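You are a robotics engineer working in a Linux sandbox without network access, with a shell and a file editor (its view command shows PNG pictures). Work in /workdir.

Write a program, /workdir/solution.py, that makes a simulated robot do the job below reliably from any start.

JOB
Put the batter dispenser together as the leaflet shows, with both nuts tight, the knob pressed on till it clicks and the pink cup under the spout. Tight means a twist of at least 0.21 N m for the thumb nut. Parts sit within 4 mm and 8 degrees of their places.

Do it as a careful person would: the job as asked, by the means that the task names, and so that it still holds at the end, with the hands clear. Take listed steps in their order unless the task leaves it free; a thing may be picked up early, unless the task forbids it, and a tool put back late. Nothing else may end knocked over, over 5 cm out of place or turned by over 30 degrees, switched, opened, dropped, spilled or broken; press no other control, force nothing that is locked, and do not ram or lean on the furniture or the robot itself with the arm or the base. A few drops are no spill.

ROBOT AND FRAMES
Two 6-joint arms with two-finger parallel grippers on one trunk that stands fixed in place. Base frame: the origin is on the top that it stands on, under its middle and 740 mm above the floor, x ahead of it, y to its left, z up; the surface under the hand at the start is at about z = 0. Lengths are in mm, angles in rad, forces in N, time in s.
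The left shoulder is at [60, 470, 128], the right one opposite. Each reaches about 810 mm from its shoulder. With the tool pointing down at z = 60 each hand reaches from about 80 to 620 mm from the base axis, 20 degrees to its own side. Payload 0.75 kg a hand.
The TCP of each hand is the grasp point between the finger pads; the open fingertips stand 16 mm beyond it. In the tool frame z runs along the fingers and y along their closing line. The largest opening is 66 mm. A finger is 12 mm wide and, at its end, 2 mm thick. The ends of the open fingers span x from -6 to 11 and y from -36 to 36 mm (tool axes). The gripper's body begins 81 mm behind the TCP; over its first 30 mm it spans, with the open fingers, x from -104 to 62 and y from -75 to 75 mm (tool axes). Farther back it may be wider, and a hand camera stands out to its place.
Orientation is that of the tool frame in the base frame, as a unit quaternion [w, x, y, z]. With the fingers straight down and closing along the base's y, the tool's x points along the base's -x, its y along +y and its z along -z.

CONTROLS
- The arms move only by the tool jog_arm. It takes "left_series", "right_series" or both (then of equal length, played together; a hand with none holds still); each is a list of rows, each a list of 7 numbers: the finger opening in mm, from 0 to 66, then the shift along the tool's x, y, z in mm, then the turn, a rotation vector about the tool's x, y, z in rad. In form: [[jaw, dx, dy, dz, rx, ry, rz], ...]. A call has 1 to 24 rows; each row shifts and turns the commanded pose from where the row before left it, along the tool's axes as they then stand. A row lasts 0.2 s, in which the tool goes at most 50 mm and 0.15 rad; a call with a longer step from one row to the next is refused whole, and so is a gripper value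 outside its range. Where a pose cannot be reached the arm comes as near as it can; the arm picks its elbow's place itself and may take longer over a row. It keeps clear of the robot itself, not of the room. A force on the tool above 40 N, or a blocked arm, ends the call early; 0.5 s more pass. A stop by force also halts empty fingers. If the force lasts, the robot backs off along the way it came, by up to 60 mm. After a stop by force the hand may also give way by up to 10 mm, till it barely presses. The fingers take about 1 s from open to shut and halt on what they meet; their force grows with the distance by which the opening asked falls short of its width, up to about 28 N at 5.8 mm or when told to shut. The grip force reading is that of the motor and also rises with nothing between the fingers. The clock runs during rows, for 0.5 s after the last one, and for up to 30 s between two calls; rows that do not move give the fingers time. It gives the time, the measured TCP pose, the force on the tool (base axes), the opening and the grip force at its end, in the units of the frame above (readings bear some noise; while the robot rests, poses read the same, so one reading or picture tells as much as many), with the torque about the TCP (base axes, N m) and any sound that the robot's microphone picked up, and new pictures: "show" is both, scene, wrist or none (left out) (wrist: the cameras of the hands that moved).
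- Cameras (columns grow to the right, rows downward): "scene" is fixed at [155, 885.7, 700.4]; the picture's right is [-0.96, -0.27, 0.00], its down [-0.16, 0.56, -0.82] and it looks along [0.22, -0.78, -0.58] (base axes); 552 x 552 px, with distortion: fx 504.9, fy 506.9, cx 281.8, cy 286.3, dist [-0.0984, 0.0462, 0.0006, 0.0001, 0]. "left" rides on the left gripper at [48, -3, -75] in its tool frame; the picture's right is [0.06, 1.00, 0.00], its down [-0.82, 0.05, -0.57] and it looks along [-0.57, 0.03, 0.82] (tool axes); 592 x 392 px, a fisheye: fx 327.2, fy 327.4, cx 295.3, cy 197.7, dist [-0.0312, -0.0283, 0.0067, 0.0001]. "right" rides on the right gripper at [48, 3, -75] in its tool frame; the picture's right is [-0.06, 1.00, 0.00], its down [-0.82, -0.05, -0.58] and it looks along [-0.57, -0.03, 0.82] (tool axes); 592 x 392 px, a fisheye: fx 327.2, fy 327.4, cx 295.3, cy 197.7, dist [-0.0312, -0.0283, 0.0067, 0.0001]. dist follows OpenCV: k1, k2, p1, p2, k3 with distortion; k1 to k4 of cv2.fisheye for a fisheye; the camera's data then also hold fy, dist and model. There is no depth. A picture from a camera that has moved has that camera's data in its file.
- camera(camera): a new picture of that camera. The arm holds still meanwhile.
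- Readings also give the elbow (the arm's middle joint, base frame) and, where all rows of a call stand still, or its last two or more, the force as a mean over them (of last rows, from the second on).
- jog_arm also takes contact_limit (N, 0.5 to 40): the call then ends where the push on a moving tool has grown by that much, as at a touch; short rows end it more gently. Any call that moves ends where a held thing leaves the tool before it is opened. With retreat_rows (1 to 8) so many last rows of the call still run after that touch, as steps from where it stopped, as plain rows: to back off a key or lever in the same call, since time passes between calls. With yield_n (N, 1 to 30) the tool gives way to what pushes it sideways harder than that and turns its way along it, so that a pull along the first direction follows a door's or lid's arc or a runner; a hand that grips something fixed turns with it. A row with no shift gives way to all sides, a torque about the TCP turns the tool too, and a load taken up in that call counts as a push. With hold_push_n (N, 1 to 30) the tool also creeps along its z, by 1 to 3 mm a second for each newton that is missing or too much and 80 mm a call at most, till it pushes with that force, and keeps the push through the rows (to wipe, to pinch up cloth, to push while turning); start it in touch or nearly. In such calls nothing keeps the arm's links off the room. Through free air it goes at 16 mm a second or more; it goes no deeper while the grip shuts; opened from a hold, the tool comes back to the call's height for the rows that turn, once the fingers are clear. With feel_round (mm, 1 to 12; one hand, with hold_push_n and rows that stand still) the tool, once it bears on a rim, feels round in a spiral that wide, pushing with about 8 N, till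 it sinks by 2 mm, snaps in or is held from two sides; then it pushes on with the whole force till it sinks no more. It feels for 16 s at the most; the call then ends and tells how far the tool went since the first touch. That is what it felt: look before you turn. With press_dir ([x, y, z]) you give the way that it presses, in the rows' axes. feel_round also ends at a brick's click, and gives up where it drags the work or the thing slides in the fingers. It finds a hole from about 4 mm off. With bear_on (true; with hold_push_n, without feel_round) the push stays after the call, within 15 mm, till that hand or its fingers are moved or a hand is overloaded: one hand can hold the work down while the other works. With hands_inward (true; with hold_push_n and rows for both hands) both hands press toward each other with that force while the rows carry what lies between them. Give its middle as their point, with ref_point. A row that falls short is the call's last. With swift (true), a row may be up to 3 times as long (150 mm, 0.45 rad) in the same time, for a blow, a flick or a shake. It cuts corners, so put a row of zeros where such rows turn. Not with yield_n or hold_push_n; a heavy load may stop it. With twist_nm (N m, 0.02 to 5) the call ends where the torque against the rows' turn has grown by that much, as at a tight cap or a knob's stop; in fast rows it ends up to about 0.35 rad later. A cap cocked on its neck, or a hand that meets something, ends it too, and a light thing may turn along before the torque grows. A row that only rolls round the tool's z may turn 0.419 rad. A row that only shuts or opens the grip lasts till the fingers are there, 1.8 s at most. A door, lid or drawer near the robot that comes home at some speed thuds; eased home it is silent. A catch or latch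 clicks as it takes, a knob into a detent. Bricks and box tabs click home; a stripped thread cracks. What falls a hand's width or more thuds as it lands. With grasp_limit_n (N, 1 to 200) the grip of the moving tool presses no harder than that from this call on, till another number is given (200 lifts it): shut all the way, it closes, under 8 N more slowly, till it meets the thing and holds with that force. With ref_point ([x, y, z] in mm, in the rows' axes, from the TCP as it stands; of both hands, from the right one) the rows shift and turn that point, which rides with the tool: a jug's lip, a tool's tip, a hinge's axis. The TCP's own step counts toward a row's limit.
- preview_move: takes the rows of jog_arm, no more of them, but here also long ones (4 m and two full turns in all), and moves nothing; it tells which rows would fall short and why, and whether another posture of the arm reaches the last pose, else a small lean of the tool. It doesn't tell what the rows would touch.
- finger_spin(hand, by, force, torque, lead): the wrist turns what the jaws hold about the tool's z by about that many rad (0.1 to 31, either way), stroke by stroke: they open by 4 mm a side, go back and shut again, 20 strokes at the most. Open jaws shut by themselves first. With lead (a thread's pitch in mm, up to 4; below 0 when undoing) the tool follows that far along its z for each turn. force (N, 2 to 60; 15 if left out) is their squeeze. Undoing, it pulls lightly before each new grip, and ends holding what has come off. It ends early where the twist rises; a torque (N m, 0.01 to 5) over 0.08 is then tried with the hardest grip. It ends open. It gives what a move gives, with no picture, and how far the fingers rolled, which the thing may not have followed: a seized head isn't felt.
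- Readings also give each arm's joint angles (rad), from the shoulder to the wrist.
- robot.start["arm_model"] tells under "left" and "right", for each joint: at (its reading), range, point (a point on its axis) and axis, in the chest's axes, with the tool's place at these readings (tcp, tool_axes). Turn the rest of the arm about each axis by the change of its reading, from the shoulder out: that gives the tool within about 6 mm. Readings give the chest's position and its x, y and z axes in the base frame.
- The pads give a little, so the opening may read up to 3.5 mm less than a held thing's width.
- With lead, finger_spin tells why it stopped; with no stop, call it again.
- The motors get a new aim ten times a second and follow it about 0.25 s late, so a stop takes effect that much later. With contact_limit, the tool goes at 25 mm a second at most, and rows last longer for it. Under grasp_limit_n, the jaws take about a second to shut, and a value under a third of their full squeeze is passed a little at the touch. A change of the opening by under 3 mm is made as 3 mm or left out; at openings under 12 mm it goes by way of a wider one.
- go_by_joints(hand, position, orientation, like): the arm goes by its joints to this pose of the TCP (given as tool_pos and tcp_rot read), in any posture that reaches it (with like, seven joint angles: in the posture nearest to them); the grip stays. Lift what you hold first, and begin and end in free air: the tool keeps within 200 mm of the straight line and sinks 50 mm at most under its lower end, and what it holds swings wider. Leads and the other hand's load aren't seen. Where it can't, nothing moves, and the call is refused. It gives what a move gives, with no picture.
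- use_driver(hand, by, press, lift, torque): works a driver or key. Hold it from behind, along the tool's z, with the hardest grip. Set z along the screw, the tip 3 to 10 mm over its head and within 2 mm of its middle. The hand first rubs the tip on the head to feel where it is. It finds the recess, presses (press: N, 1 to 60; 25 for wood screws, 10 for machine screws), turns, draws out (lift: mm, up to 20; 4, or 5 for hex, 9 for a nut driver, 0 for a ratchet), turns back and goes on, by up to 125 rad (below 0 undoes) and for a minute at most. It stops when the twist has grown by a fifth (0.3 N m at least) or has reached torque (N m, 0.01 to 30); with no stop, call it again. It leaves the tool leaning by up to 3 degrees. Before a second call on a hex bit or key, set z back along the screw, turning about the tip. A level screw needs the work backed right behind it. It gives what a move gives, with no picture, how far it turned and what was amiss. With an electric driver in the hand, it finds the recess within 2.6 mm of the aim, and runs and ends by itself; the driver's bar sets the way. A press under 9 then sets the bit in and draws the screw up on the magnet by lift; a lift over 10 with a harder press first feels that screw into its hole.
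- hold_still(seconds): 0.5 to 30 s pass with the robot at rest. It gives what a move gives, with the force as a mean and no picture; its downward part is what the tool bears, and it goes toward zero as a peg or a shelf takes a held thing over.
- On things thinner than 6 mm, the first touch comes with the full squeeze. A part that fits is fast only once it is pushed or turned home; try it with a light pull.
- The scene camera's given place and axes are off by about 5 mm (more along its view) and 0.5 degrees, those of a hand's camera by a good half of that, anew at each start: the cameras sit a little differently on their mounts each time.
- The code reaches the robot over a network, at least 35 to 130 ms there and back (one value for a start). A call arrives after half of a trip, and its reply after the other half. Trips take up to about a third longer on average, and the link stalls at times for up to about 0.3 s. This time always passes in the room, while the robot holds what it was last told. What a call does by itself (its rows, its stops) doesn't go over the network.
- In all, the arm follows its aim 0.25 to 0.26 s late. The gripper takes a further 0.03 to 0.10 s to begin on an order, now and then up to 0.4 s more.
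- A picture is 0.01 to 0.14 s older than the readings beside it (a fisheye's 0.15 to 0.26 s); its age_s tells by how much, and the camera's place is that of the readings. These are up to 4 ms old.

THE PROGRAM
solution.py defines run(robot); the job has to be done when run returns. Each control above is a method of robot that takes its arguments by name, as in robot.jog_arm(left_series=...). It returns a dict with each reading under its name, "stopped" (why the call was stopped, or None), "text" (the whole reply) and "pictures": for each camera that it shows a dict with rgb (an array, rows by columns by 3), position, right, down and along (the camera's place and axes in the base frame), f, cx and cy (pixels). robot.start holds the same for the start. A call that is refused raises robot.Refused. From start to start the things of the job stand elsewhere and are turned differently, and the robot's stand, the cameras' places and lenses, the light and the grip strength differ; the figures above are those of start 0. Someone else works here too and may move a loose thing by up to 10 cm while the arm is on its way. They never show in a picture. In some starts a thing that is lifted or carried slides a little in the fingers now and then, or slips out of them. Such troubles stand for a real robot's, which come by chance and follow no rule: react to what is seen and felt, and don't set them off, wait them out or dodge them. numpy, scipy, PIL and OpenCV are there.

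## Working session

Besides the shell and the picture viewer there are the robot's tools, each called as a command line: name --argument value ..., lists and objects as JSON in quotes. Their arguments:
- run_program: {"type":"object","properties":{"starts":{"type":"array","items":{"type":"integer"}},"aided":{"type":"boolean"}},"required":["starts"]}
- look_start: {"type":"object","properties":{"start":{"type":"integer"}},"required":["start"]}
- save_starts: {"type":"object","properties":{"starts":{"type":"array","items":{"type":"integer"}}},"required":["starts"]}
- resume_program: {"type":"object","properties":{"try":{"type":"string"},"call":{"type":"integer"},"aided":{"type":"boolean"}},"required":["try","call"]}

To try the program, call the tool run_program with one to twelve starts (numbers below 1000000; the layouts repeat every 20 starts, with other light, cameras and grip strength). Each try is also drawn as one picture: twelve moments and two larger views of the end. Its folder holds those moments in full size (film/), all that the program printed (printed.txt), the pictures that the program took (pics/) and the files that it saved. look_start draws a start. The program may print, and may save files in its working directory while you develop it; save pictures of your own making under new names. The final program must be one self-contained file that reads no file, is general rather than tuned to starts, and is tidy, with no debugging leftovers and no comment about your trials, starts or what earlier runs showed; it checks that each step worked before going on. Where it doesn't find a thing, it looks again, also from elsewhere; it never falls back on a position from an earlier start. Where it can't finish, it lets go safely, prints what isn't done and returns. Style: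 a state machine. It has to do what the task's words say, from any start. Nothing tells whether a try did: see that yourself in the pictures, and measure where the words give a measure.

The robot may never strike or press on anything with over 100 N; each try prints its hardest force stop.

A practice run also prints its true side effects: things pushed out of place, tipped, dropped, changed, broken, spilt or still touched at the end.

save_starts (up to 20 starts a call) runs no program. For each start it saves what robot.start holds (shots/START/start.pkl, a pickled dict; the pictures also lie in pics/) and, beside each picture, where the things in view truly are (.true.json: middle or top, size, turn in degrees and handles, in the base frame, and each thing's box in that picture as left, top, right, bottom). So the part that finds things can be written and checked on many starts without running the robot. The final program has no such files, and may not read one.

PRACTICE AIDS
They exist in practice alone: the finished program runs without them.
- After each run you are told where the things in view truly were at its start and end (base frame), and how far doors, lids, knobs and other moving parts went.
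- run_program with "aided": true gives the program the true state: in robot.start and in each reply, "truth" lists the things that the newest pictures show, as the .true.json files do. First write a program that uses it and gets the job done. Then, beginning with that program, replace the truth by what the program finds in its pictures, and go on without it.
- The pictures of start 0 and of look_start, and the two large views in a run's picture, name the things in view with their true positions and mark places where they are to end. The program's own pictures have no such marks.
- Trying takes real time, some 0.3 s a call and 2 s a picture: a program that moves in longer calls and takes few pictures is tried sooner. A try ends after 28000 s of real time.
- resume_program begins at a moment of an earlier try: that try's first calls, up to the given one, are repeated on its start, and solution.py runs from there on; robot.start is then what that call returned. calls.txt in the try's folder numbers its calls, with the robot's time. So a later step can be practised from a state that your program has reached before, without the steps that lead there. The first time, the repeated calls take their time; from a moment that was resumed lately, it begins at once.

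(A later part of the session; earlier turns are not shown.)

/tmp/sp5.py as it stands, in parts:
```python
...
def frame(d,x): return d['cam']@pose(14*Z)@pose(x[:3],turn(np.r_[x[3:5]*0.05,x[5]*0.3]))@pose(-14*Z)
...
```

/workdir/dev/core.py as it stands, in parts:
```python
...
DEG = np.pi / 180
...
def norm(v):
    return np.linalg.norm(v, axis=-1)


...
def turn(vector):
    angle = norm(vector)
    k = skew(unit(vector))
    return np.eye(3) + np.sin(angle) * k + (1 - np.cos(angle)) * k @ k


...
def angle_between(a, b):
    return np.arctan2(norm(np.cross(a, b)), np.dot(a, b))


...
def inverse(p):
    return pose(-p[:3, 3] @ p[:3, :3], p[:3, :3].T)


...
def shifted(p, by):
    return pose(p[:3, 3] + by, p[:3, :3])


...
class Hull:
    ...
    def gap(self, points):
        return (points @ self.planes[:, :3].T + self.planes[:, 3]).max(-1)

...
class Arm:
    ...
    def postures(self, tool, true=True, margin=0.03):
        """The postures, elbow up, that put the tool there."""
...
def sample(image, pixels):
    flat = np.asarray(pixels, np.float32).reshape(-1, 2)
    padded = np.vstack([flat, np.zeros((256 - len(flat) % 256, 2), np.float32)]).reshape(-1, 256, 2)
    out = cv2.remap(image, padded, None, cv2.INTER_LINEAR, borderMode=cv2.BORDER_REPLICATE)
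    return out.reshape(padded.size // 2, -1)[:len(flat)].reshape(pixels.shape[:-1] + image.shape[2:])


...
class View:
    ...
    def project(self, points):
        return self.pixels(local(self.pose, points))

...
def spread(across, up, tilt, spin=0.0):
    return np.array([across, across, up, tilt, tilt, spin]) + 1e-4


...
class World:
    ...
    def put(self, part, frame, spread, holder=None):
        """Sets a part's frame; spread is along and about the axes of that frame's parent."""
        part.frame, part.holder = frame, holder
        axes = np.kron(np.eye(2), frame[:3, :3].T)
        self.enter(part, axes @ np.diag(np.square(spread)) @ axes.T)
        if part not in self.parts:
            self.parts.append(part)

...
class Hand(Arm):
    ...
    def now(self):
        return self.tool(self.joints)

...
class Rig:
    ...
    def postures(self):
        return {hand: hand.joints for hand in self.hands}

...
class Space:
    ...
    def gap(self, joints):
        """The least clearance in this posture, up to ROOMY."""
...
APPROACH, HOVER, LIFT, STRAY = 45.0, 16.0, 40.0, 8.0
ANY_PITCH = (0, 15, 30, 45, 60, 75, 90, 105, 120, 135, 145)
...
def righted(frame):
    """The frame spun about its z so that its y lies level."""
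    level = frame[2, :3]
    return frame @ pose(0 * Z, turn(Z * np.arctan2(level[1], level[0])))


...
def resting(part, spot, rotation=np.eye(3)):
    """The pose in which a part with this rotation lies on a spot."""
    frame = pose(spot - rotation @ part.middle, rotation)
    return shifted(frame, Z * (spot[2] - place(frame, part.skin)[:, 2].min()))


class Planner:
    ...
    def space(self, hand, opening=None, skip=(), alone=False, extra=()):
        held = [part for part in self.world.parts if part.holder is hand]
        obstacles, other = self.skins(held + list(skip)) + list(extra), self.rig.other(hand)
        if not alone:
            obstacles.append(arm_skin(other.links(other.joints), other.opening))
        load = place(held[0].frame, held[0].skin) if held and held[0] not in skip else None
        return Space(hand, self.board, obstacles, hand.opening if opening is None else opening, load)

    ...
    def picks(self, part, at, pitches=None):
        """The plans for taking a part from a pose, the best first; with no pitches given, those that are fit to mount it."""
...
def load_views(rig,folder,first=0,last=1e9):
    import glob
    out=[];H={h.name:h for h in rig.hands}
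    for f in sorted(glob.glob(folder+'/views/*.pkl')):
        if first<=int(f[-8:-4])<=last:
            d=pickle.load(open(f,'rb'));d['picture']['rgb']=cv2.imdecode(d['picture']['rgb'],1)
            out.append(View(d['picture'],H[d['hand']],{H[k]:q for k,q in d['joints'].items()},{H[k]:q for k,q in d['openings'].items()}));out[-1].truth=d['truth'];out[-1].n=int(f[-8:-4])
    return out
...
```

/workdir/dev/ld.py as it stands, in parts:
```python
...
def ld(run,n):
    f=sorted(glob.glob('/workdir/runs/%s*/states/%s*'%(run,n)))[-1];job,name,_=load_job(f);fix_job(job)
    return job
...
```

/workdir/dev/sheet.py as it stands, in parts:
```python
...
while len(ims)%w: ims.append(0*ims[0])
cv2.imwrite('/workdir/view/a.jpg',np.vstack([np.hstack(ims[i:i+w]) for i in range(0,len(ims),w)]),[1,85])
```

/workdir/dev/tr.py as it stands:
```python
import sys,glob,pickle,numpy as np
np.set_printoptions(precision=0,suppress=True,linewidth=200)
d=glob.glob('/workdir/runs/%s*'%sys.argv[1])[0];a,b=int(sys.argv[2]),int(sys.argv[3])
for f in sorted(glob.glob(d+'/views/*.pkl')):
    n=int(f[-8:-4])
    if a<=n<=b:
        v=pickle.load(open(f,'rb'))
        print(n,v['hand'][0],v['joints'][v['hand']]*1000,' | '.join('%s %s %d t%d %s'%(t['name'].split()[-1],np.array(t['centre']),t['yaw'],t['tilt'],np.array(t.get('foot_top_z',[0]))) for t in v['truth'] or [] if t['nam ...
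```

run_program --starts '[190,195,196,198,1008,1025,1049,1066]' --aided true

```text
start 190: the program ran to its end; ended at 1525 s after 886 calls; force stops 0; side effects: none; picture: runs/046_start190/film.png
truly, at the start (base frame, mm): dispenser stand middle [241.0, 48.0, 103.0], turned -96.0 degrees; small pink cup middle [406.0, -175.0, 27.0], turned 171.0 degrees; funnel yoke middle [351.0, 313.0, 28.0], turned 0.0 degrees; batter funnel middle [589.0, 4.0, 36.0], turned -98.0 degrees; valve rod middle [466.0, -157.0, 105.0], turned -90.0 degrees; valve spring middle [346.0, 50.0, 26.0], turned -52.0 degrees; funnel lid middle [473.0, -318.0, 27.0], turned -75.0 degrees; thumb nut middle [197.0, 216.0, 14.0], turned 69.0 degrees; thumb nut middle [404.0, 126.0, 21.0], turned 124.0 degrees; valve knob middle [459.0, 196.0, 25.0], turned -115.0 degrees; dispenser board middle [366.0, 28.0, 20.0], turned -90.0 degrees; dispenser leaflet middle [642.0, 323.0, 133.0], turned -90.0 degrees
truly, at the end (base frame, mm): dispenser stand middle [284.0, 18.0, 103.0], turned -87.0 degrees; small pink cup middle [284.0, 17.0, 53.0], turned 159.0 degrees; funnel yoke middle [284.0, 18.0, 176.0], turned -87.0 degrees; batter funnel middle [285.0, 19.0, 151.0], turned -81.0 degrees; valve rod middle [285.0, 19.0, 177.0], turned -63.0 degrees; funnel lid middle [285.0, 20.0, 226.0], turned -27.0 degrees; thumb nut middle [289.0, -77.0, 188.0], turned 39.0 degrees; thumb nut middle [279.0, 113.0, 188.0], turned 102.0 degrees; valve knob middle [286.0, 19.0, 273.0], turned -141.0 degrees; steamer cloth middle [472.0, -535.0, 27.0], its own corners [[395.0, -482.0, 3.0], [361.0, -587.0, 2.0], [506.0, -607.0, 0.0], [500.0, -397.0, 47.0]], 25% lying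 open; dispenser leaflet middle [642.0, 323.0, 133.0], turned -90.0 degrees
The dispenser is put together.

start 195: the program ran to its end; ended at 1484 s after 848 calls; force stops 0; side effects: none; picture: runs/046_start195/film.png
truly, at the start (base frame, mm): dispenser stand middle [223.0, -9.0, 103.0], turned 134.0 degrees; small pink cup middle [246.0, -208.0, 27.0], turned 59.0 degrees; funnel yoke middle [301.0, 263.0, 28.0], turned 0.0 degrees; batter funnel middle [354.0, -384.0, 80.0], turned -177.0 degrees; valve rod middle [416.0, -207.0, 105.0], turned -90.0 degrees; valve spring middle [394.0, -105.0, 26.0], turned 43.0 degrees; funnel lid middle [228.0, -340.0, 27.0], turned 8.0 degrees; thumb nut middle [118.0, 199.0, 9.0], turned 12.0 degrees; thumb nut middle [352.0, 172.0, 21.0], turned -169.0 degrees; valve knob middle [386.0, 102.0, 25.0], turned 93.0 degrees; dispenser board middle [316.0, -22.0, 20.0], turned -90.0 degrees; dispenser leaflet middle [588.0, 278.0, 133.0], turned -90.0 degrees
truly, at the end (base frame, mm): dispenser stand middle [236.0, -7.0, 103.0], turned 94.0 degrees; small pink cup middle [236.0, -6.0, 53.0], turned 63.0 degrees; funnel yoke middle [236.0, -7.0, 176.0], turned -86.0 degrees; batter funnel middle [236.0, -7.0, 151.0], turned -122.0 degrees; valve rod middle [237.0, -7.0, 177.0], turned -60.0 degrees; funnel lid middle [237.0, -8.0, 226.0], turned -109.0 degrees; thumb nut middle [243.0, -102.0, 188.0], turned 41.0 degrees; thumb nut middle [229.0, 88.0, 188.0], turned 139.0 degrees; valve knob middle [237.0, -8.0, 273.0], turned 68.0 degrees; steamer cloth middle [422.0, -585.0, 27.0], its own corners [[345.0, -532.0, 3.0], [311.0, -637.0, 2.0], [456.0, -657.0, 0.0], [450.0, -447.0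, 47.0]], 25% lying open; dispenser leaflet middle [588.0, 278.0, 133.0], turned -90.0 degrees
The dispenser is put together.

start 196: the program ran to its end; ended at 1496 s after 881 calls; force stops 0; side effects: none; picture: runs/046_start196/film.png
truly, at the start (base frame, mm): dispenser stand middle [377.0, -48.0, 103.0], turned -178.0 degrees; small pink cup middle [207.0, -163.0, 27.0], turned 22.0 degrees; funnel yoke middle [351.0, 313.0, 28.0], turned 0.0 degrees; batter funnel middle [470.0, -262.0, 80.0], turned -164.0 degrees; valve rod middle [466.0, -157.0, 105.0], turned -90.0 degrees; valve spring middle [536.0, -133.0, 14.0], turned -39.0 degrees; funnel lid middle [262.0, -321.0, 27.0], turned 88.0 degrees; thumb nut middle [232.0, 86.0, 21.0], turned -140.0 degrees; thumb nut middle [493.0, 255.0, 21.0], turned -86.0 degrees; valve knob middle [455.0, 146.0, 25.0], turned 31.0 degrees; dispenser board middle [366.0, 28.0, 20.0], turned -90.0 degrees; dispenser leaflet middle [638.0, 328.0, 133.0], turned -90.0 degrees
truly, at the end (base frame, mm): dispenser stand middle [338.0, 9.0, 103.0], turned -116.0 degrees; small pink cup middle [337.0, 8.0, 53.0], turned -23.0 degrees; funnel yoke middle [338.0, 9.0, 176.0], turned -116.0 degrees; batter funnel middle [339.0, 9.0, 151.0], turned -141.0 degrees; valve rod middle [339.0, 8.0, 177.0], turned -71.0 degrees; funnel lid middle [339.0, 8.0, 226.0], turned -26.0 degrees; thumb nut middle [297.0, -77.0, 188.0], turned 155.0 degrees; thumb nut middle [379.0, 94.0, 188.0], turned -120.0 degrees; valve knob middle [339.0, 8.0, 273.0], turned 35.0 degrees; steamer cloth middle [473.0, -535.0, 27.0], its own corners [[395.0, -482.0, 3.0], [362.0, -587.0, 2.0], [506.0, -606.0, 0.0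], [500.0, -397.0, 47.0]], 25% lying open; dispenser leaflet middle [638.0, 328.0, 133.0], turned -90.0 degrees
Trouble in pick: the lid is not where it was
The dispenser is put together.

start 198: the program ran to its end; ended at 1183 s after 618 calls; force stops 0; side effects: none; picture: runs/046_start198/film.png
truly, at the start (base frame, mm): dispenser stand middle [262.0, -13.0, 103.0], turned -40.0 degrees; small pink cup middle [397.0, -186.0, 27.0], turned 63.0 degrees; funnel yoke middle [351.0, 263.0, 28.0], turned 0.0 degrees; batter funnel middle [483.0, -72.0, 80.0], turned 0.0 degrees; valve rod middle [466.0, -207.0, 105.0], turned -90.0 degrees; valve spring middle [497.0, -176.0, 26.0], turned -115.0 degrees; funnel lid middle [344.0, -326.0, 27.0], turned 70.0 degrees; thumb nut middle [192.0, 167.0, 11.0], turned -161.0 degrees; thumb nut middle [409.0, 147.0, 21.0], turned -167.0 degrees; valve knob middle [490.0, 145.0, 25.0], turned -78.0 degrees; dispenser board middle [366.0, -22.0, 20.0], turned -90.0 degrees; dispenser leaflet middle [638.0, 278.0, 133.0], turned -90.0 degrees
truly, at the end (base frame, mm): dispenser stand middle [292.0, -9.0, 103.0], turned -83.0 degrees; small pink cup middle [293.0, -7.0, 53.0], turned 86.0 degrees; funnel yoke middle [292.0, -9.0, 176.0], turned -83.0 degrees; batter funnel middle [483.0, -72.0, 80.0], turned 0.0 degrees; valve rod middle [466.0, -207.0, 105.0], turned -90.0 degrees; funnel lid middle [344.0, -326.0, 27.0], turned 70.0 degrees; thumb nut middle [280.0, 86.0, 188.0], turned -74.0 degrees; thumb nut middle [6.0, -253.0, 9.0], turned 90.0 degrees; dispenser leaflet middle [638.0, 278.0, 133.0], turned -90.0 degrees; dispenser board middle [366.0, -22.0, 20.0], turned -90.0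 degrees; steamer cloth middle [472.0, -585.0, 27.0], its own corners [[395.0, -532.0, 3.0], [361.0, -637.0, 2.0], [506.0, -657.0, 0.0], [500.0, -447.0, 47.0]], 25% lying open
Trouble in put_by: a move was stopped: stopped in row 1 (left hand): the held thing left the tool; the commanded pose is now the measured one
Trouble in next_step: the nut is not in sight
Trouble in next_step: the nut is not in sight
Trouble in choose_grasp: there is no way to take the nut
Trouble in choose_grasp: there is no way to take the nut
Trouble in next_step: the nut is not in sight
Trouble in next_step: the nut is not in sight

start 1008: the program ran to its end; ended at 1650 s after 915 calls; force stops 0; side effects: none; picture: runs/046_start1008/film.png
truly, at the start (base frame, mm): dispenser stand middle [495.0, 11.0, 97.0], turned -174.0 degrees; small pink cup middle [258.0, -24.0, 27.0], turned 142.0 degrees; funnel yoke middle [351.0, 313.0, 28.0], turned 0.0 degrees; batter funnel middle [448.0, -314.0, 80.0], turned -140.0 degrees; valve rod middle [466.0, -157.0, 105.0], turned -90.0 degrees; valve spring middle [198.0, -200.0, 14.0], turned -50.0 degrees; funnel lid middle [235.0, -292.0, 27.0], turned 116.0 degrees; thumb nut middle [220.0, 148.0, 21.0], turned -166.0 degrees; thumb nut middle [411.0, 217.0, 21.0], turned -155.0 degrees; valve knob middle [361.0, 121.0, 25.0], turned -29.0 degrees; dispenser board middle [366.0, 28.0, 20.0], turned -90.0 degrees; dispenser leaflet middle [644.0, 342.0, 133.0], turned -91.0 degrees
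truly, at the end (base frame, mm): dispenser stand middle [320.0, -29.0, 103.0], turned -95.0 degrees; small pink cup middle [320.0, -28.0, 53.0], turned 137.0 degrees; funnel yoke middle [320.0, -29.0, 176.0], turned -95.0 degrees; batter funnel middle [320.0, -28.0, 151.0], turned -95.0 degrees; valve rod middle [321.0, -28.0, 177.0], turned -71.0 degrees; funnel lid middle [320.0, -27.0, 226.0], turned -112.0 degrees; thumb nut middle [311.0, -123.0, 188.0], turned 135.0 degrees; thumb nut middle [329.0, 66.0, 188.0], turned 160.0 degrees; valve knob middle [321.0, -28.0, 273.0], turned -80.0 degrees; steamer cloth middle [473.0, -535.0, 27.0], its own corners [[395.0, -482.0, 3.0], [362.0, -587.0, 2.0], [506.0, -606.0, 0.0], [500.0, -397.0, 47.0]], 25% lying open; dispenser leaflet middle [644.0, 342.0, 133.0], turned -91.0 degrees
The dispenser is put together.

start 1025: the program ran to its end; ended at 1390 s after 782 calls; force stops 0; side effects: none; picture: runs/046_start1025/film.png
truly, at the start (base frame, mm): dispenser stand middle [281.0, -22.0, 103.0], turned -90.0 degrees; small pink cup middle [125.0, -137.0, 22.0], turned 85.0 degrees; funnel yoke middle [301.0, 263.0, 28.0], turned 0.0 degrees; batter funnel middle [312.0, -357.0, 80.0], turned -180.0 degrees; valve rod middle [416.0, -207.0, 105.0], turned -90.0 degrees; valve spring middle [376.0, -137.0, 26.0], turned 73.0 degrees; funnel lid middle [150.0, -262.0, 26.0], turned 22.0 degrees; thumb nut middle [144.0, 69.0, 11.0], turned 102.0 degrees; thumb nut middle [413.0, 28.0, 21.0], turned -93.0 degrees; valve knob middle [456.0, 83.0, 25.0], turned 18.0 degrees; dispenser board middle [316.0, -22.0, 20.0], turned -90.0 degrees; dispenser leaflet middle [599.0, 275.0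, 133.0], turned -90.0 degrees
truly, at the end (base frame, mm): dispenser stand middle [282.0, -22.0, 103.0], turned -90.0 degrees; small pink cup middle [281.0, -21.0, 53.0], turned -115.0 degrees; funnel yoke middle [281.0, -23.0, 176.0], turned -90.0 degrees; batter funnel middle [282.0, -22.0, 151.0], turned -122.0 degrees; valve rod middle [282.0, -22.0, 177.0], turned -83.0 degrees; funnel lid middle [282.0, -22.0, 226.0], turned -131.0 degrees; thumb nut middle [281.0, -117.0, 188.0], turned -6.0 degrees; thumb nut middle [282.0, 73.0, 188.0], turned -162.0 degrees; valve knob middle [283.0, -21.0, 273.0], turned 3.0 degrees; steamer cloth middle [423.0, -585.0, 27.0], its own corners [[345.0, -532.0, 3.0], [312.0, -637.0, 2.0], [456.0, -656.0, 0.0], [450.0, -447.0, 47.0]], 25% lying open; dispenser leaflet middle [599.0, 275.0, 133.0], turned -90.0 degrees
Trouble in insert: the yoke does not go on
The dispenser is put together.

start 1049: the program ran to its end; ended at 1766 s after 966 calls; force stops 0; side effects: none; picture: runs/046_start1049/film.png
truly, at the start (base frame, mm): dispenser stand middle [266.0, -102.0, 97.0], turned -174.0 degrees; small pink cup middle [453.0, -51.0, 27.0], turned -68.0 degrees; funnel yoke middle [351.0, 213.0, 28.0], turned 0.0 degrees; batter funnel middle [486.0, -358.0, 80.0], turned 158.0 degrees; valve rod middle [466.0, -257.0, 105.0], turned -90.0 degrees; valve spring middle [438.0, -194.0, 26.0], turned -12.0 degrees; funnel lid middle [254.0, -260.0, 27.0], turned 135.0 degrees; thumb nut middle [158.0, 114.0, 9.0], turned -156.0 degrees; thumb nut middle [361.0, 8.0, 21.0], turned 57.0 degrees; valve knob middle [386.0, 95.0, 25.0], turned -18.0 degrees; dispenser board middle [366.0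, -72.0, 20.0], turned -90.0 degrees; dispenser leaflet middle [638.0, 228.0, 133.0], turned -90.0 degrees
truly, at the end (base frame, mm): dispenser stand middle [306.0, -37.0, 103.0], turned 111.0 degrees; small pink cup middle [306.0, -38.0, 53.0], turned -32.0 degrees; funnel yoke middle [306.0, -37.0, 176.0], turned -69.0 degrees; batter funnel middle [307.0, -37.0, 151.0], turned -179.0 degrees; valve rod middle [307.0, -36.0, 177.0], turned -50.0 degrees; funnel lid middle [307.0, -36.0, 226.0], turned -98.0 degrees; thumb nut middle [273.0, 51.0, 188.0], turned -180.0 degrees; thumb nut middle [340.0, -126.0, 188.0], turned -4.0 degrees; valve knob middle [306.0, -35.0, 273.0], turned -42.0 degrees; steamer cloth middle [473.0, -635.0, 27.0], its own corners [[395.0, -582.0, 3.0], [362.0, -687.0, 2.0], [506.0, -706.0, 0.0], [500.0, -497.0, 47.0]], 25% lying open; dispenser leaflet middle [638.0, 228.0, 133.0], turned -90.0 degrees
Trouble in ready_stand: the stand does not come along
Trouble in put_by: a move was stopped: stopped in row 24 (left hand): the held thing left the tool; the commanded pose is now the measured one
Trouble in insert: the rod does not go on
The dispenser is put together.

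start 1066: the program ran to its end; ended at 1511 s after 887 calls; force stops 0; side effects: none; picture: runs/046_start1066/film.png
truly, at the start (base frame, mm): dispenser stand middle [319.0, 50.0, 103.0], turned 12.0 degrees; small pink cup middle [303.0, -168.0, 27.0], turned 78.0 degrees; funnel yoke middle [351.0, 313.0, 28.0], turned 0.0 degrees; batter funnel middle [431.0, -323.0, 80.0], turned 96.0 degrees; valve rod middle [466.0, -157.0, 105.0], turned -90.0 degrees; valve spring middle [232.0, -98.0, 26.0], turned 164.0 degrees; funnel lid middle [220.0, -314.0, 27.0], turned 121.0 degrees; thumb nut middle [164.0, 225.0, 9.0], turned 115.0 degrees; thumb nut middle [435.0, 213.0, 21.0], turned 11.0 degrees; valve knob middle [509.0, 201.0, 25.0], turned 93.0 degrees; dispenser board middle [366.0, 28.0, 20.0], turned -90.0 degrees; dispenser leaflet middle [638.0, 328.0, 133.0], turned -90.0 degrees
truly, at the end (base frame, mm): dispenser stand middle [355.0, 21.0, 103.0], turned 94.0 degrees; small pink cup middle [354.0, 21.0, 53.0], turned 108.0 degrees; funnel yoke middle [354.0, 21.0, 176.0], turned -87.0 degrees; batter funnel middle [354.0, 22.0, 151.0], turned 109.0 degrees; valve rod middle [355.0, 22.0, 177.0], turned -117.0 degrees; funnel lid middle [355.0, 22.0, 226.0], turned -107.0 degrees; thumb nut middle [360.0, -74.0, 188.0], turned 39.0 degrees; thumb nut middle [349.0, 116.0, 188.0], turned -41.0 degrees; valve knob middle [356.0, 21.0, 273.0], turned 67.0 degrees; steamer cloth middle [472.0, -535.0, 27.0], its own corners [[395.0, -482.0, 3.0], [361.0, -587.0, 2.0], [506.0, -607.0, 0.0], [500.0, -397.0, 47.0]], 25% lying open; dispenser leaflet middle [638.0, 328.0, 133.0], turned -90.0 degrees
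Trouble in pick: the cup is not where it was
The dispenser is put together.
```

```bash
cd /workdir; for r in 046_start198 046_start1049; do echo == $r; n=$(grep -n "TROUBLE.*held thing" runs/$r/log.txt | head -1 | cut -d: -f1); sed -n "$((n-22)),$((n+3))p" runs/$r/log.txt | cut -c1-170 ; done; grep -h -B3 -A8 "STATE put_by" runs/0[34]*/log.txt | grep -c "STATE put_by"; grep -h "TROUBLE.*held thing" runs/0[2-4]*/log.txt | wc -l; for f in $(grep -l "TROUBLE.*held thing" runs/0[2-4]*/log.txt); do grep -E "STATE|TROUBLE.*held thing" $f | grep -B1 "held thing" | grep STATE | sed "s|^|$f |"; done
```

```text
== 046_start198
 376  576    TRUTH thumb nut [280.0, 86.0, 188.0] -74.0 0 [180.0, 197.0]
 376  576    TRUTH thumb nut [409.0, 147.0, 21.0] -167.0 0 [12.0, 29.0]
 376  576    follow nut 5 0.66 137 [ 66.  95. 100.]
 376  576    follow nut 24 0.71 133 [ 71.  95. 100.]
 376  576 check nut 0.67 [ 0.6 -1.1  3.4]
 376  576 STATE step_done the first nut tight
 376  576 STATE next_step the first nut tight
 382  584       nut bonus 0.00 support 0.76 229 [406.4 147.4  20.1] tilt 2
 382  584 STATE assess the second nut tight
 382  584 STATE choose_grasp the second nut tight
 382  586 plan left 0.05 pitch 0 [139.8 -49.1  -0.2]
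 382  586 STATE pick the second nut tight
 385  589    follow nut 5 0.66 141 [66.]
 385  589    follow nut 24 0.65 141 [65.]
 389  592    follow nut 5 0.66 166 [66.]
 389  592    follow nut 24 0.64 166 [64.]
 393  594    grip opening 29.9
 395  596    follow nut 5 0.68 123 [68.]
 395  596    follow nut 24 0.74 123 [74.]
 395  596    in hand [-2.3  0.1 19.8] [ 69.  165.7  -0.2] deg
 395  597 STATE put_by the second nut tight
 397  603   <jog_arm> stopped in row 1 (left hand): the held thing left the tool; the commanded pose is now the measured one heard: thud | stopped in row 1 (left hand): t
 397  603 TROUBLE a move was stopped: stopped in row 1 (left hand): the held thing left the tool; the commanded pose is now the measured one 
 397  603 STATE recover the second nut tight
 399  604 STATE survey the second nut tight
 426  632    board [364.7 -23.6  -0.1] [ 0.  -0.   0.1] deg (np.float64(0.8393800634026065), 2839)
== 046_start1049
 462  692    TRUTH dispenser stand [306.0, -37.0, 103.0] 111.0 0 [12.0, 193.0]
 462  692    TRUTH thumb nut [272.0, 52.0, 188.0] -180.0 0 [180.0, 197.0]
 462  692    TRUTH thumb nut [415.0, 26.0, 21.0] 58.0 0 [12.0, 29.0]
 462  692    follow nut 5 0.76 138 [76. 93. 74.]
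 462  692 check nut 0.75 [ 0.6 -0.2  0. ]
 462  692 STATE step_done the first nut tight
 462  692 STATE next_step the first nut tight
 466  698       nut bonus 0.00 support 0.82 201 [415.9  29.7  20.1] tilt 2
 466  698 STATE assess the second nut tight
 466  698 STATE choose_grasp the second nut tight
 466  700 plan left 0.54 pitch 15 [143.3 -47.9  -0.1]
 466  700 STATE pick the second nut tight
 468  703    follow nut 5 0.55 146 [55.]
 468  703    follow nut 24 0.55 146 [55.]
 472  705    follow nut 5 0.52 168 [52.]
 472  705    follow nut 24 0.51 168 [51.]
 477  708    grip opening 30.1
 479  710    follow nut 5 0.66 130 [66.]
 479  710    follow nut 24 0.65 130 [65.]
 479  710    in hand [ 4.4  0.1 19.9] [-119.7 -118.8   16.2] deg
 479  710 STATE put_by the second nut tight
 480  715   <jog_arm> stopped in row 24 (left hand): the held thing left the tool; the commanded pose is now the measured one heard: thud | stopped in row 24 (left hand):
 480  715 TROUBLE a move was stopped: stopped in row 24 (left hand): the held thing left the tool; the commanded pose is now the measured one 
 480  715 STATE recover the second nut tight
 482  717 STATE survey the second nut tight
 509  744    board [368.3 -70.   -0. ] [0.  0.  0.4] deg (np.float64(0.8161637183489421), 2883)
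105
12
runs/031_start48/log.txt  815 1073 STATE stroke the second nut tight
runs/034_start112/log.txt   90  267 STATE ready_stand the cup in the ring
runs/034_start113/log.txt  257  403 STATE ready_stand the cup in the ring
runs/034_start119/log.txt  537  788 STATE stroke the first nut tight
runs/034_start119/log.txt  602  863 STATE stroke the first nut tight
runs/037_start140/log.txt   80  251 STATE pick the yoke on the posts
runs/037_start145/log.txt  443  706 STATE tighten the second nut tight
runs/037_start145/log.txt  708 1111 STATE approach the lid on the funnel
runs/037_start150/log.txt  260  473 STATE tighten the first nut tight
runs/037_start151/log.txt  237  443 STATE stroke the first nut tight
runs/046_start1049/log.txt  479  710 STATE put_by the second nut tight
runs/046_start198/log.txt  395  597 STATE put_by the second nut tight
```

```bash
cd /workdir; cat > /tmp/s1.py <<'E'
exec(open('/workdir/dev/ld.py').read())
for run,st in (('046_start198','0395_put_by'),('046_start1049','0479_put_by')):
    j=ld(run,st);h=j.plan.hand;p=j.part
    print(run,'stand',j.stand.frame[:3,3],'start',h.now()[:3,3],'rest',j.rest[:3,3])
    sp=j.planner.space(h)
    tool=shifted(j.rest@j.plan.spin,LIFT*Z)@inverse(p.frame);goal=min(h.postures(tool),key=discomfort)
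    route=sp.route(h.joints,goal);a=h.joints
    for b in route:
        for s in np.linspace(0,1,6)[1:]:
            q=a+(b-a)*s;T=h.tool(q);print('   ',T[:3,3].round(),'z',T[:3,2].round(2),'gap %.0f'%sp.gap(q),q.round(2))
        a=b
    j2=ld(run,'%04d_recover'%(397 if '198' in run else 480));h=j2.plan.hand;print('stopped at',h.now()[:3,3],h.now()[:3,2].round(2),h.joints.round(2),h.opening)
E
python3 /tmp/s1.py; grep -A40 "TROUBLE.*held thing" runs/046_start198/log.txt | cut -c1-150 | head -70
```

```text
046_start198 stand [290.1  -9.2  12. ] start [404.6 148.1  64.4] rest [139.8 -49.1  -0.2]
    [406. 146.  86.] z [ 0. -0. -1.] gap 36 [ 0.8  0.5  1.4 -0.1  1.2 -0.1]
    [408. 145. 107.] z [ 0.1 -0.1 -1. ] gap 36 [ 0.8  0.4  1.4 -0.1  1.2 -0.1]
    [408. 145. 129.] z [ 0.1 -0.1 -1. ] gap 36 [ 0.8  0.4  1.4 -0.1  1.2 -0.1]
    [408. 145. 150.] z [ 0.1 -0.1 -1. ] gap 36 [ 0.8  0.3  1.4 -0.1  1.2 -0.1]
    [407. 146. 171.] z [ 0.1 -0.1 -1. ] gap 36 [ 0.8  0.3  1.4 -0.1  1.2 -0.1]
    [397. 102. 195.] z [ 0.2 -0.2 -0.9] gap 44 [ 0.8  0.3  1.4 -0.1  1.2 -0.1]
    [382.  60. 220.] z [ 0.2 -0.3 -0.9] gap 37 [ 0.9  0.3  1.3 -0.1  1.1 -0.1]
    [361.  20. 248.] z [ 0.3 -0.4 -0.9] gap 41 [ 1.   0.3  1.2 -0.1  1.1 -0. ]
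    [335. -18. 278.] z [ 0.3 -0.5 -0.8] gap 50 [ 1.1  0.3  1.2 -0.1  1.  -0. ]
    [303. -51. 310.] z [ 0.3 -0.6 -0.7] gap 50 [ 1.1  0.3  1.1 -0.1  1.  -0. ]
    [267. -60. 310.] z [ 0.2 -0.6 -0.7] gap 50 [ 1.2  0.3  1.1 -0.   1.   0.1]
    [229. -67. 310.] z [ 0.1 -0.6 -0.8] gap 50 [1.3 0.3 1.1 0.  1.  0.2]
    [192. -70. 311.] z [ 0.1 -0.6 -0.8] gap 50 [1.3 0.3 1.1 0.  1.1 0.3]
    [154. -72. 312.] z [ 0.  -0.6 -0.8] gap 50 [1.4 0.3 1.1 0.1 1.1 0.3]
    [117. -70. 313.] z [-0.1 -0.6 -0.8] gap 50 [1.4 0.3 1.1 0.1 1.2 0.4]
    [122. -75. 260.] z [-0.1 -0.5 -0.9] gap 50 [1.4 0.3 1.1 0.1 1.2 0.4]
    [127. -75. 207.] z [-0.  -0.4 -0.9] gap 50 [1.4 0.4 1.1 0.  1.2 0.3]
    [132. -70. 156.] z [-0.  -0.2 -1. ] gap 30 [1.4 0.5 1.1 0.  1.3 0.2]
    [136. -61. 107.] z [-0.  -0.1 -1. ] gap 16 [ 1.4  0.6  1.1 -0.   1.3  0.1]
    [139. -47.  60.] z [-0.  0. -1.] gap 13 [ 1.4  0.7  1.1 -0.1  1.3  0.1]
stopped at [123.  -77.5 266.4] [-0.  -0.5 -0.9] [1.4 0.3 1.1 0.1 1.2 0.4] 0.0
046_start1049 stand [308.  -34.5  12.1] start [416.1  31.4  57.7] rest [143.3 -47.9  -0.1]
    [416.  38.  61.] z [-0.  -0.2 -1. ] gap 8 [ 0.8  0.7  1.1  0.2  1.2 -0.8]
    [417.  46.  65.] z [-0.  -0.2 -1. ] gap 12 [ 0.8  0.6  1.2  0.2  1.1 -0.8]
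    [417.  53.  69.] z [-0.  -0.2 -1. ] gap 14 [ 0.8  0.6  1.2  0.2  1.1 -0.8]
    [416.  60.  72.] z [-0.  -0.2 -1. ] gap 15 [ 0.8  0.6  1.2  0.2  1.1 -0.8]
    [416.  67.  76.] z [-0.  -0.2 -1. ] gap 15 [ 0.8  0.6  1.3  0.2  1.1 -0.8]
    [418.  58. 116.] z [ 0.1 -0.3 -0.9] gap 13 [ 0.8  0.5  1.2  0.2  1.1 -0.8]
    [418.  50. 157.] z [ 0.1 -0.4 -0.9] gap 34 [ 0.8  0.5  1.2  0.2  1.1 -0.8]
    [415.  45. 199.] z [ 0.1 -0.4 -0.9] gap 43 [ 0.8  0.4  1.2  0.2  1.1 -0.8]
    [411.  42. 241.] z [ 0.2 -0.5 -0.9] gap 50 [ 0.8  0.3  1.1  0.2  1.2 -0.8]
    [403.  42. 283.] z [ 0.2 -0.5 -0.8] gap 50 [ 0.8  0.3  1.1  0.2  1.2 -0.8]
    [347.  16. 266.] z [ 0.2 -0.5 -0.9] gap 50 [ 0.9  0.3  1.1  0.2  1.2 -0.5]
    [289.  -2. 251.] z [ 0.1 -0.4 -0.9] gap 42 [ 1.1  0.3  1.2  0.1  1.2 -0.3]
    [232. -12. 238.] z [ 0.1 -0.3 -0.9] gap 34 [ 1.2  0.3  1.2  0.1  1.3 -0. ]
    [176. -14. 225.] z [ 0.1 -0.3 -0.9] gap 50 [ 1.3  0.3  1.3 -0.   1.3  0.2]
    [123. -10. 215.] z [ 0.1 -0.2 -1. ] gap 40 [ 1.5  0.2  1.3 -0.1  1.3  0.5]
    [127. -22. 184.] z [ 0.1 -0.2 -1. ] gap 31 [ 1.5  0.3  1.3 -0.1  1.3  0.5]
    [131. -32. 154.] z [ 0.1 -0.2 -1. ] gap 31 [ 1.5  0.3  1.4 -0.1  1.2  0.5]
    [136. -39. 123.] z [ 0.1 -0.2 -1. ] gap 26 [ 1.5  0.4  1.4 -0.1  1.1  0.5]
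    [139. -44.  91.] z [ 0.1 -0.2 -1. ] gap 25 [ 1.4  0.4  1.4 -0.1  1.   0.5]
    [143. -47.  60.] z [ 0.1 -0.2 -1. ] gap 24 [ 1.4  0.5  1.4 -0.1  0.9  0.5]
stopped at [127.5 -25.1 187.3] [ 0.1 -0.2 -1. ] [ 1.5  0.3  1.3 -0.1  1.3  0.5] 0.0
 397  603 TROUBLE a move was stopped: stopped in row 1 (left hand): the held thing left the tool; the commanded pose is now the measured one 
 397  603 STATE recover the second nut tight
 399  604 STATE survey the second nut tight
 426  632    board [364.7 -23.6  -0.1] [ 0.  -0.   0.1] deg (np.float64(0.8393800634026065), 2839)
 426  634    follow stand 5 0.86 2453 [88. 77. 92. 88. 99. 87. 80. 84. 92. 78. 98. 85. 52. 64.  0. 50.  0. 48. 52. 69. 86. 85.  0. 64. 93. 95. 90. 71.
 72. 87. 90. 87. 70. 92. 85. 88. 80. 88. 88.]
 430  643       nut bonus 0.00 support 0.13 143 [531.1 -43.4   8.8] tilt 1
 430  643       nut bonus 0.00 support 0.28 174 [531.3 -29.2  22.3] tilt 102
 430  643       nut bonus 0.00 support 0.14 183 [532.7 -38.1  17.3] tilt 52
 430  643       nut bonus 0.00 support 0.15 182 [533.5 -35.6  16. ] tilt 38
 430  643       nut bonus 0.00 support 0.20 168 [539.6 -40.6  14.1] tilt 40
 430  643       nut bonus 0.00 support 0.15 173 [535.9 -35.6  20. ] tilt 3
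 430  643       nut bonus 0.00 support 0.13 143 [531.1 -43.4   8.8] tilt 1
 434  649       nut bonus 0.00 support 0.26 182 [526.9 364.    7.5] tilt 2
 434  649       nut bonus 0.00 support 0.32 175 [530.8 351.1  13.9] tilt 128
 434  650       nut bonus 0.00 support 0.37 249 [527.2 350.8  21.1] tilt 51
 434  650       nut bonus 0.00 support 0.40 157 [530.  361.1   5. ] tilt 54
 434  650       nut bonus 0.00 support 0.21 255 [520.5 352.4  18.4] tilt 49
 434  650       nut bonus 0.00 support 0.21 225 [535.4 366.9  18.9] tilt 2
 434  650       nut bonus 0.00 support 0.26 182 [526.9 364.    7.5] tilt 2
 434  650 STATE next_step the second nut tight
 434  650 TROUBLE the nut is not in sight 
 434  650 STATE recover the second nut tight
 434  650 STATE survey the second nut tight
 457  674    board [364.8 -23.   -0.1] [ 0. -0.  0.] deg (np.float64(0.8389154704944178), 2508)
 457  676    follow stand 5 0.86 2233 [ 76.  92.  85. 100.  87.  86.  88.  85.  53.  89.  70.   0.  61.   0.  50.  69. 100.  85.   0.  64.  95.  92.  
   0.  66.  86.  91.  83.  85.  68.  88.  83.  91.  85.]
 461  686       nut bonus 0.00 support 0.09 139 [530.9 -71.    8.7] tilt 0
 461  686       nut bonus 0.00 support 0.16 224 [530.2 -85.4  21. ] tilt 131
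 461  686       nut bonus 0.00 support 0.12 179 [531.2 -68.3  18.3] tilt 23
 461  686       nut bonus 0.00 support 0.24 108 [521.4 -65.3   6.4] tilt 82
 461  687       nut bonus 0.00 support 0.18 171 [533.  -82.6  25.6] tilt 24
 461  687       nut bonus 0.00 support 0.10 173 [531.  -79.1  20.2] tilt 1
 461  687       nut bonus 0.00 support 0.09 139 [530.9 -71.    8.7] tilt 0
 465  691       nut bonus 0.00 support 0.13 142 [531.  -50.3   8.6] tilt 1
 465  691       nut bonus 0.00 support 0.36 216 [523.9 -65.7  26.2] tilt 129
 465  691       nut bonus 0.00 support 0.30 150 [525.4 -35.   12.1] tilt 62
 465  692       nut bonus 0.00 support 0.17 183 [535.9 -51.1  19. ] tilt 36
 465  692       nut bonus 0.00 support 0.17 167 [539.1 -39.6  14.4] tilt 37
 465  692       nut bonus 0.00 support 0.20 179 [534.5 -41.5  20.9] tilt 1
 465  692       nut bonus 0.00 support 0.13 142 [531.  -50.3   8.6] tilt 1
```

View /workdir/runs/046_start198/film.png

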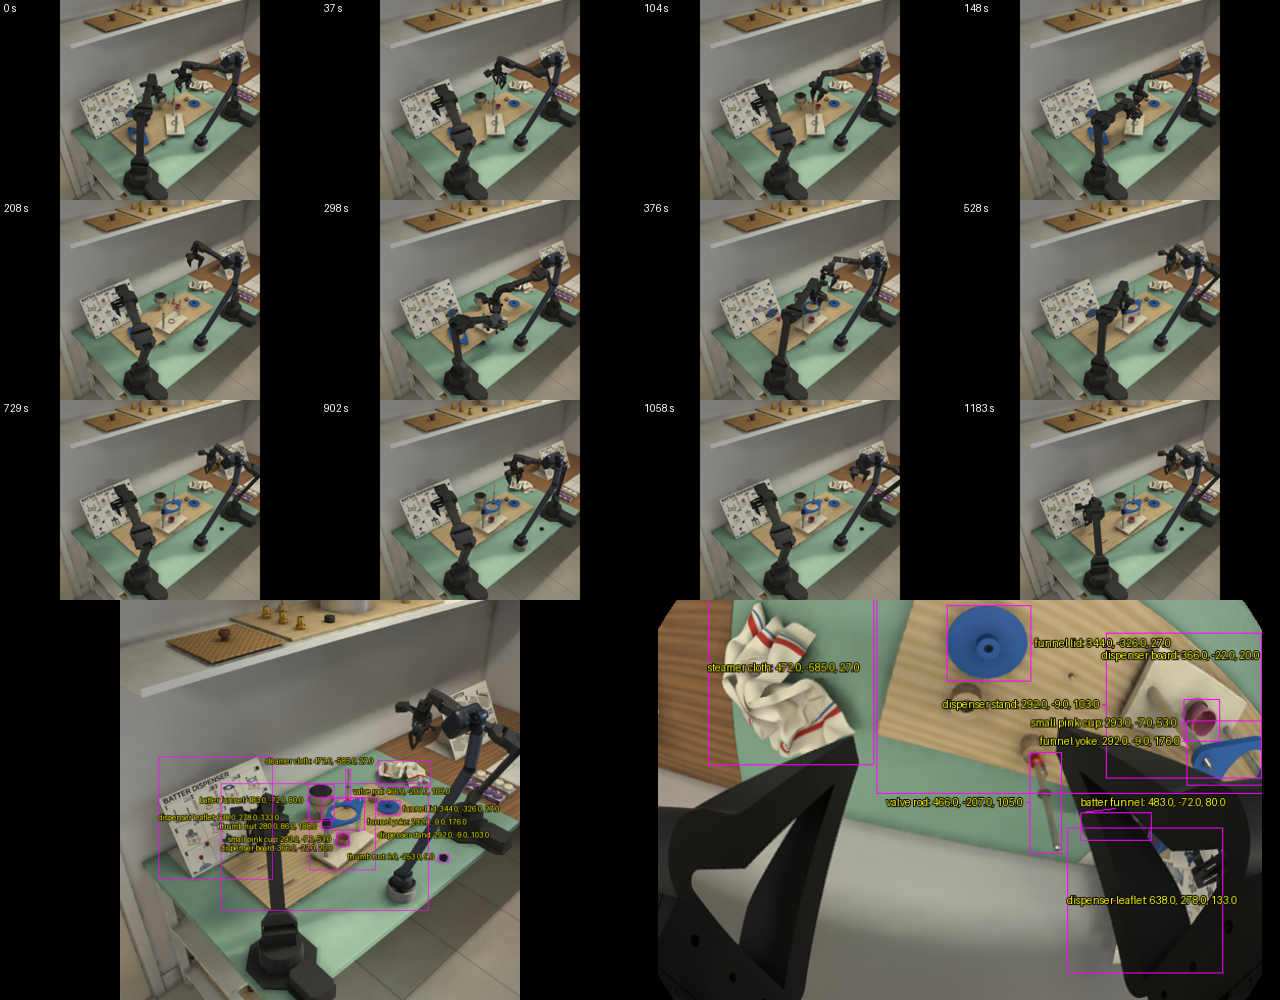

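```bash
cd /workdir; awk '$1>=465' runs/046_start198/log.txt | grep -v "support 0\.[0-3]" | grep -v "^ *[0-9]*\. " | cut -c1-130 | head -70; python3 dev/tr.py 046_start198 397 470 nut x | cut -c1-200 | grep "nut \[.*nut" | head -20
```

```text
 465  692 STATE next_step the second nut tight
 465  692 TROUBLE the nut is not in sight 
 465  692 STATE recover the second nut tight
 465  692 STATE survey the second nut tight
 492  721    board [364.4 -23.5  -0. ] [ 0. -0.  0.] deg (np.float64(0.8371428571428572), 2800)
 492  723    follow stand 5 0.84 2374 [89. 74. 96. 83. 95. 83. 78. 87. 88. 81. 81. 72. 51. 76. 50.  0. 56. 50. 62. 72. 70. 72. 95.
 500  740       nut bonus 0.00 support 0.64 204 [542.5 307.5  15.7] tilt 49
 500  740 STATE next_step the second nut tight
 504  744       nut bonus 0.00 support 0.59 221 [542.8 307.8  15.1] tilt 51
 504  745       nut bonus 0.00 support 0.68 167 [546.9 305.1  11. ] tilt 50
 504  745       nut bonus 0.00 support 0.65 196 [547.  307.4  10.1] tilt 53
 504  745       nut bonus 0.00 support 0.42 184 [545.5 306.3  12.6] tilt 129
 504  745       nut bonus 0.00 support 0.59 221 [542.9 307.8  15.1] tilt 51
 504  745 STATE assess the second nut tight
 504  745 STATE choose_grasp the second nut tight
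 504  746 TROUBLE there is no way to take the nut 
 504  746 STATE recover the second nut tight
 504  746 STATE survey the second nut tight
 531  776    board [364.7 -23.4  -0.1] [0. 0. 0.] deg (np.float64(0.8394376618571957), 2703)
 531  778    follow stand 5 0.87 1809 [ 89.  80.  91. 100.  86.  95.  83.  83.  88.  93.  89.  65.  47.   0.   0.   0.  57.   0.  
 539  794       nut bonus 0.00 support 0.58 242 [538.1 305.5  20.8] tilt 50
 539  794       nut bonus 0.00 support 0.50 224 [539.8 307.9  18.9] tilt 131
 539  794 STATE next_step the second nut tight
 543  799       nut bonus 0.00 support 0.40 234 [537.8 304.7  20.1] tilt 49
 543  800       nut bonus 0.00 support 0.41 157 [542.9 306.7  15.8] tilt 47
 543  800       nut bonus 0.00 support 0.53 189 [544.  309.   14.2] tilt 51
 543  800       nut bonus 0.00 support 0.54 275 [532.5 291.1  13.7] tilt 132
 543  800       nut bonus 0.00 support 0.40 176 [544.4 305.4  14.9] tilt 129
 543  800 STATE assess the second nut tight
 543  800 STATE choose_grasp the second nut tight
 543  801 TROUBLE there is no way to take the nut 
 543  801 STATE recover the second nut tight
 543  801 STATE survey the second nut tight
 570  829    board [364.6 -23.8  -0. ] [ 0. -0. -0.] deg (np.float64(0.8407603614833281), 3209)
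 570  831    follow stand 5 0.87 2668 [ 87.  79.  91.  91. 100.  91.  79.  89.  91.  79.  86.  89.  46.  67.  33.  69.   0.  49.  
 578  848 STATE next_step the second nut tight
 578  848 TROUBLE the nut is not in sight 
 578  848 STATE recover the second nut tight
 578  848 STATE survey the second nut tight
 606  877    board [364.7 -24.   -0. ] [-0. -0. -0.] deg (np.float64(0.8452254171104011), 2817)
 606  879    follow stand 5 0.89 1838 [ 90.  77.  98. 100.  93.  87.  88.  84.  89.  95.  90.   0.  60.  88.  50.   0.  63.   0.  
 614  894       nut bonus 0.00 support 0.48 285 [521.5 339.7  23.4] tilt 45
 614  894       nut bonus 0.00 support 0.42 280 [523.4 350.5  20.7] tilt 42
 614  894 STATE next_step the second nut tight
 618  900 TROUBLE the nut is not in sight 
 618  900 STATE recover the second nut tight
```

```bash
cd /workdir; cat > /tmp/s2.py <<'E'
exec(open('/workdir/dev/ld.py').read())
j=ld('046_start198','0434_next_step');vs=load_views(j.rig,'/workdir/runs/046_start198',400,426)
P=np.array([[6.,-253,9]])
print([(v.n,v.project(P)[0].round(),sample(v.free,v.project(P))[0]) for v in vs])
# coverage
xs,ys=np.arange(-140,700,40),np.arange(560,-561,-40)
G=np.array([[(x,y,10.) for y in ys] for x in xs[::-1]])
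cnt=sum((sample(v.free,v.project(G))>0.9)*(norm(G-v.eye)<650) for v in vs)
for x,r in zip(xs[::-1],cnt): print('%4d'%x,''.join('%2d'%c for c in r))
ims=[cv2.resize((255*(v.rgb[::-1,::-1,::-1]/255.)**0.7).astype(np.uint8),(400,265)) for v in vs]
cv2.imwrite('/workdir/view/a.jpg',np.vstack([np.hstack(ims[i:i+4]) for i in (0,4,8)]))
core.log=lambda *a:None
p=j.part
for s in ((6,-253),(-40,-200),(-80,-300),(0,150),(40,330),(100,-100),(200,-500),(200,520)):
  for tilt in (0,180):
    j.world.put(p,righted(resting(p,np.r_[s,0.],turn(Y*tilt*DEG))),spread(1,1,.01))
    pk=j.planner.picks(p,p.frame,ANY_PITCH);print(s,tilt,[(k.hand.name[0],round(angle_between(k.hold[:3,2],-Z)/DEG)) for k in pk])
E
python3 /tmp/s2.py
```

```text
[(402, array([189., 344.]), np.float32(1.0)), (404, array([ 18., 110.]), np.float32(1.0)), (406, array([ 46., 193.]), np.float32(0.0)), (408, array([  27., -114.]), np.float32(0.0)), (410, array([-25., 156.]), np.float32(0.0)), (412, array([124., 340.]), np.float32(0.0)), (415, array([455., 147.]), np.float32(0.0)), (417, array([ 280., -111.]), np.float32(0.0)), (419, array([ 486., -113.]), np.float32(0.0)), (421, array([ 243., -159.]), np.float32(0.0)), (423, array([525., -88.]), np.float32(0.0)), (425, array([559., 176.]), np.float32(0.0))]
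 660  2 2 2 3 4 4 3 3 3 4 4 3 2 3 4 3 3 4 4 4 3 4 3 4 4 3 2 2 2
 620  1 2 2 4 4 4 3 4 4 4 6 6 4 6 6 5 4 6 4 4 4 4 3 4 4 4 2 2 1
 580  1 2 3 4 4 4 6 6 5 5 6 7 7 6 6 6 8 6 6 5 5 5 4 4 4 4 2 1 1
 540  0 1 3 4 4 4 5 6 5 6 7 7 8 7 6 7 8 7 7 6 5 6 5 4 4 4 3 2 0
 500  0 1 2 4 4 4 5 5 5 7 7 7 7 7 8 7 9 7 7 7 5 5 5 4 4 5 2 1 1
 460  1 1 2 4 5 5 5 5 5 7 7 7 8 8 9 8 8 7 7 7 5 5 5 5 5 4 2 1 1
 420  1 1 1 3 4 5 5 4 4 7 7 8 9101010 8 8 7 6 4 4 5 5 4 3 1 1 1
 380  1 1 1 3 4 5 5 4 4 4 9 8 9101010 9 8 8 4 4 4 5 5 4 3 1 1 1
 340  1 2 2 4 4 5 5 4 4 6 7 8 910101011 9 6 6 4 4 5 5 4 4 2 2 1
 300  1 2 2 4 4 5 5 4 5 5 5 7 9111011 9 7 5 5 5 4 5 5 4 4 2 2 1
 260  1 1 2 4 4 4 4 3 3 3 3 4 5 710 7 5 4 3 4 3 3 4 4 4 3 2 1 1
 220  1 1 2 3 4 4 3 2 2 2 3 3 5 7 7 7 5 3 3 2 2 2 3 4 4 3 2 1 1
 180  1 1 2 2 2 2 3 2 2 2 3 4 6 7 8 7 6 4 3 2 2 2 2 2 2 2 2 1 1
 140  1 1 1 1 2 2 2 1 1 2 3 5 8 8 8 8 8 5 3 1 1 1 2 2 2 1 1 1 1
 100  0 0 0 1 2 2 2 0 1 2 2 5 7 8 8 8 8 4 2 2 1 0 2 2 2 1 0 0 0
  60  0 0 0 2 2 3 3 1 1 1 1 2 5 6 6 6 4 2 1 1 1 1 3 3 2 1 0 0 0
  20  0 0 0 1 2 2 3 3 1 1 2 2 2 4 4 4 2 2 2 1 1 2 3 2 2 1 0 0 0
 -20  0 0 0 1 1 2 2 3 1 1 2 2 2 3 2 2 2 2 2 1 1 3 2 2 1 1 0 0 0
 -60  0 0 0 1 1 1 1 1 0 1 1 1 1 1 0 1 1 1 1 1 0 1 1 1 1 1 0 0 0
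-100  0 0 0 1 1 1 1 1 0 1 1 1 0 0 0 0 0 1 1 1 0 1 1 1 1 1 0 0 0
-140  0 0 0 0 1 1 1 1 0 0 0 0 0 0 0 0 0 0 0 0 0 1 1 1 1 1 0 0 0
(6, -253) 0 [('r', 15), ('r', 30), ('r', 15), ('r', 30), ('r', 0), ('l', 45), ('r', 45), ('r', 45)]
(6, -253) 180 [('r', 145), ('l', 135), ('r', 135), ('r', 145)]
(-40, -200) 0 [('r', 0), ('r', 15), ('r', 15), ('r', 30), ('r', 30), ('r', 45), ('r', 45)]
(-40, -200) 180 [('r', 145), ('r', 135), ('l', 145), ('l', 145), ('r', 145)]
(-80, -300) 0 [('r', 15), ('r', 30), ('r', 15), ('r', 30), ('r', 0), ('r', 45), ('r', 45)]
(-80, -300) 180 [('r', 145), ('r', 135), ('r', 145)]
(0, 150) 0 [('l', 0), ('l', 15), ('l', 15), ('l', 30), ('l', 30), ('l', 45), ('r', 45), ('l', 45), ('r', 45), ('r', 30)]
(0, 150) 180 [('l', 145), ('l', 135), ('l', 145), ('r', 135), ('r', 145), ('r', 145)]
(40, 330) 0 [('l', 30), ('l', 45), ('l', 45), ('l', 30), ('l', 15), ('l', 15), ('l', 0)]
(40, 330) 180 [('l', 145), ('l', 135), ('l', 145)]
(100, -100) 0 [('r', 0), ('r', 15), ('l', 0), ('l', 15), ('r', 30), ('r', 15), ('r', 30), ('r', 45), ('l', 30), ('r', 45)]
(100, -100) 180 [('r', 145), ('r', 135), ('r', 145)]
(200, -500) 0 []
(200, -500) 180 []
(200, 520) 0 [('l', 30), ('l', 45), ('l', 45), ('l', 30), ('l', 15), ('l', 15), ('l', 0)]
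(200, 520) 180 [('l', 145), ('l', 135), ('l', 145)]
```

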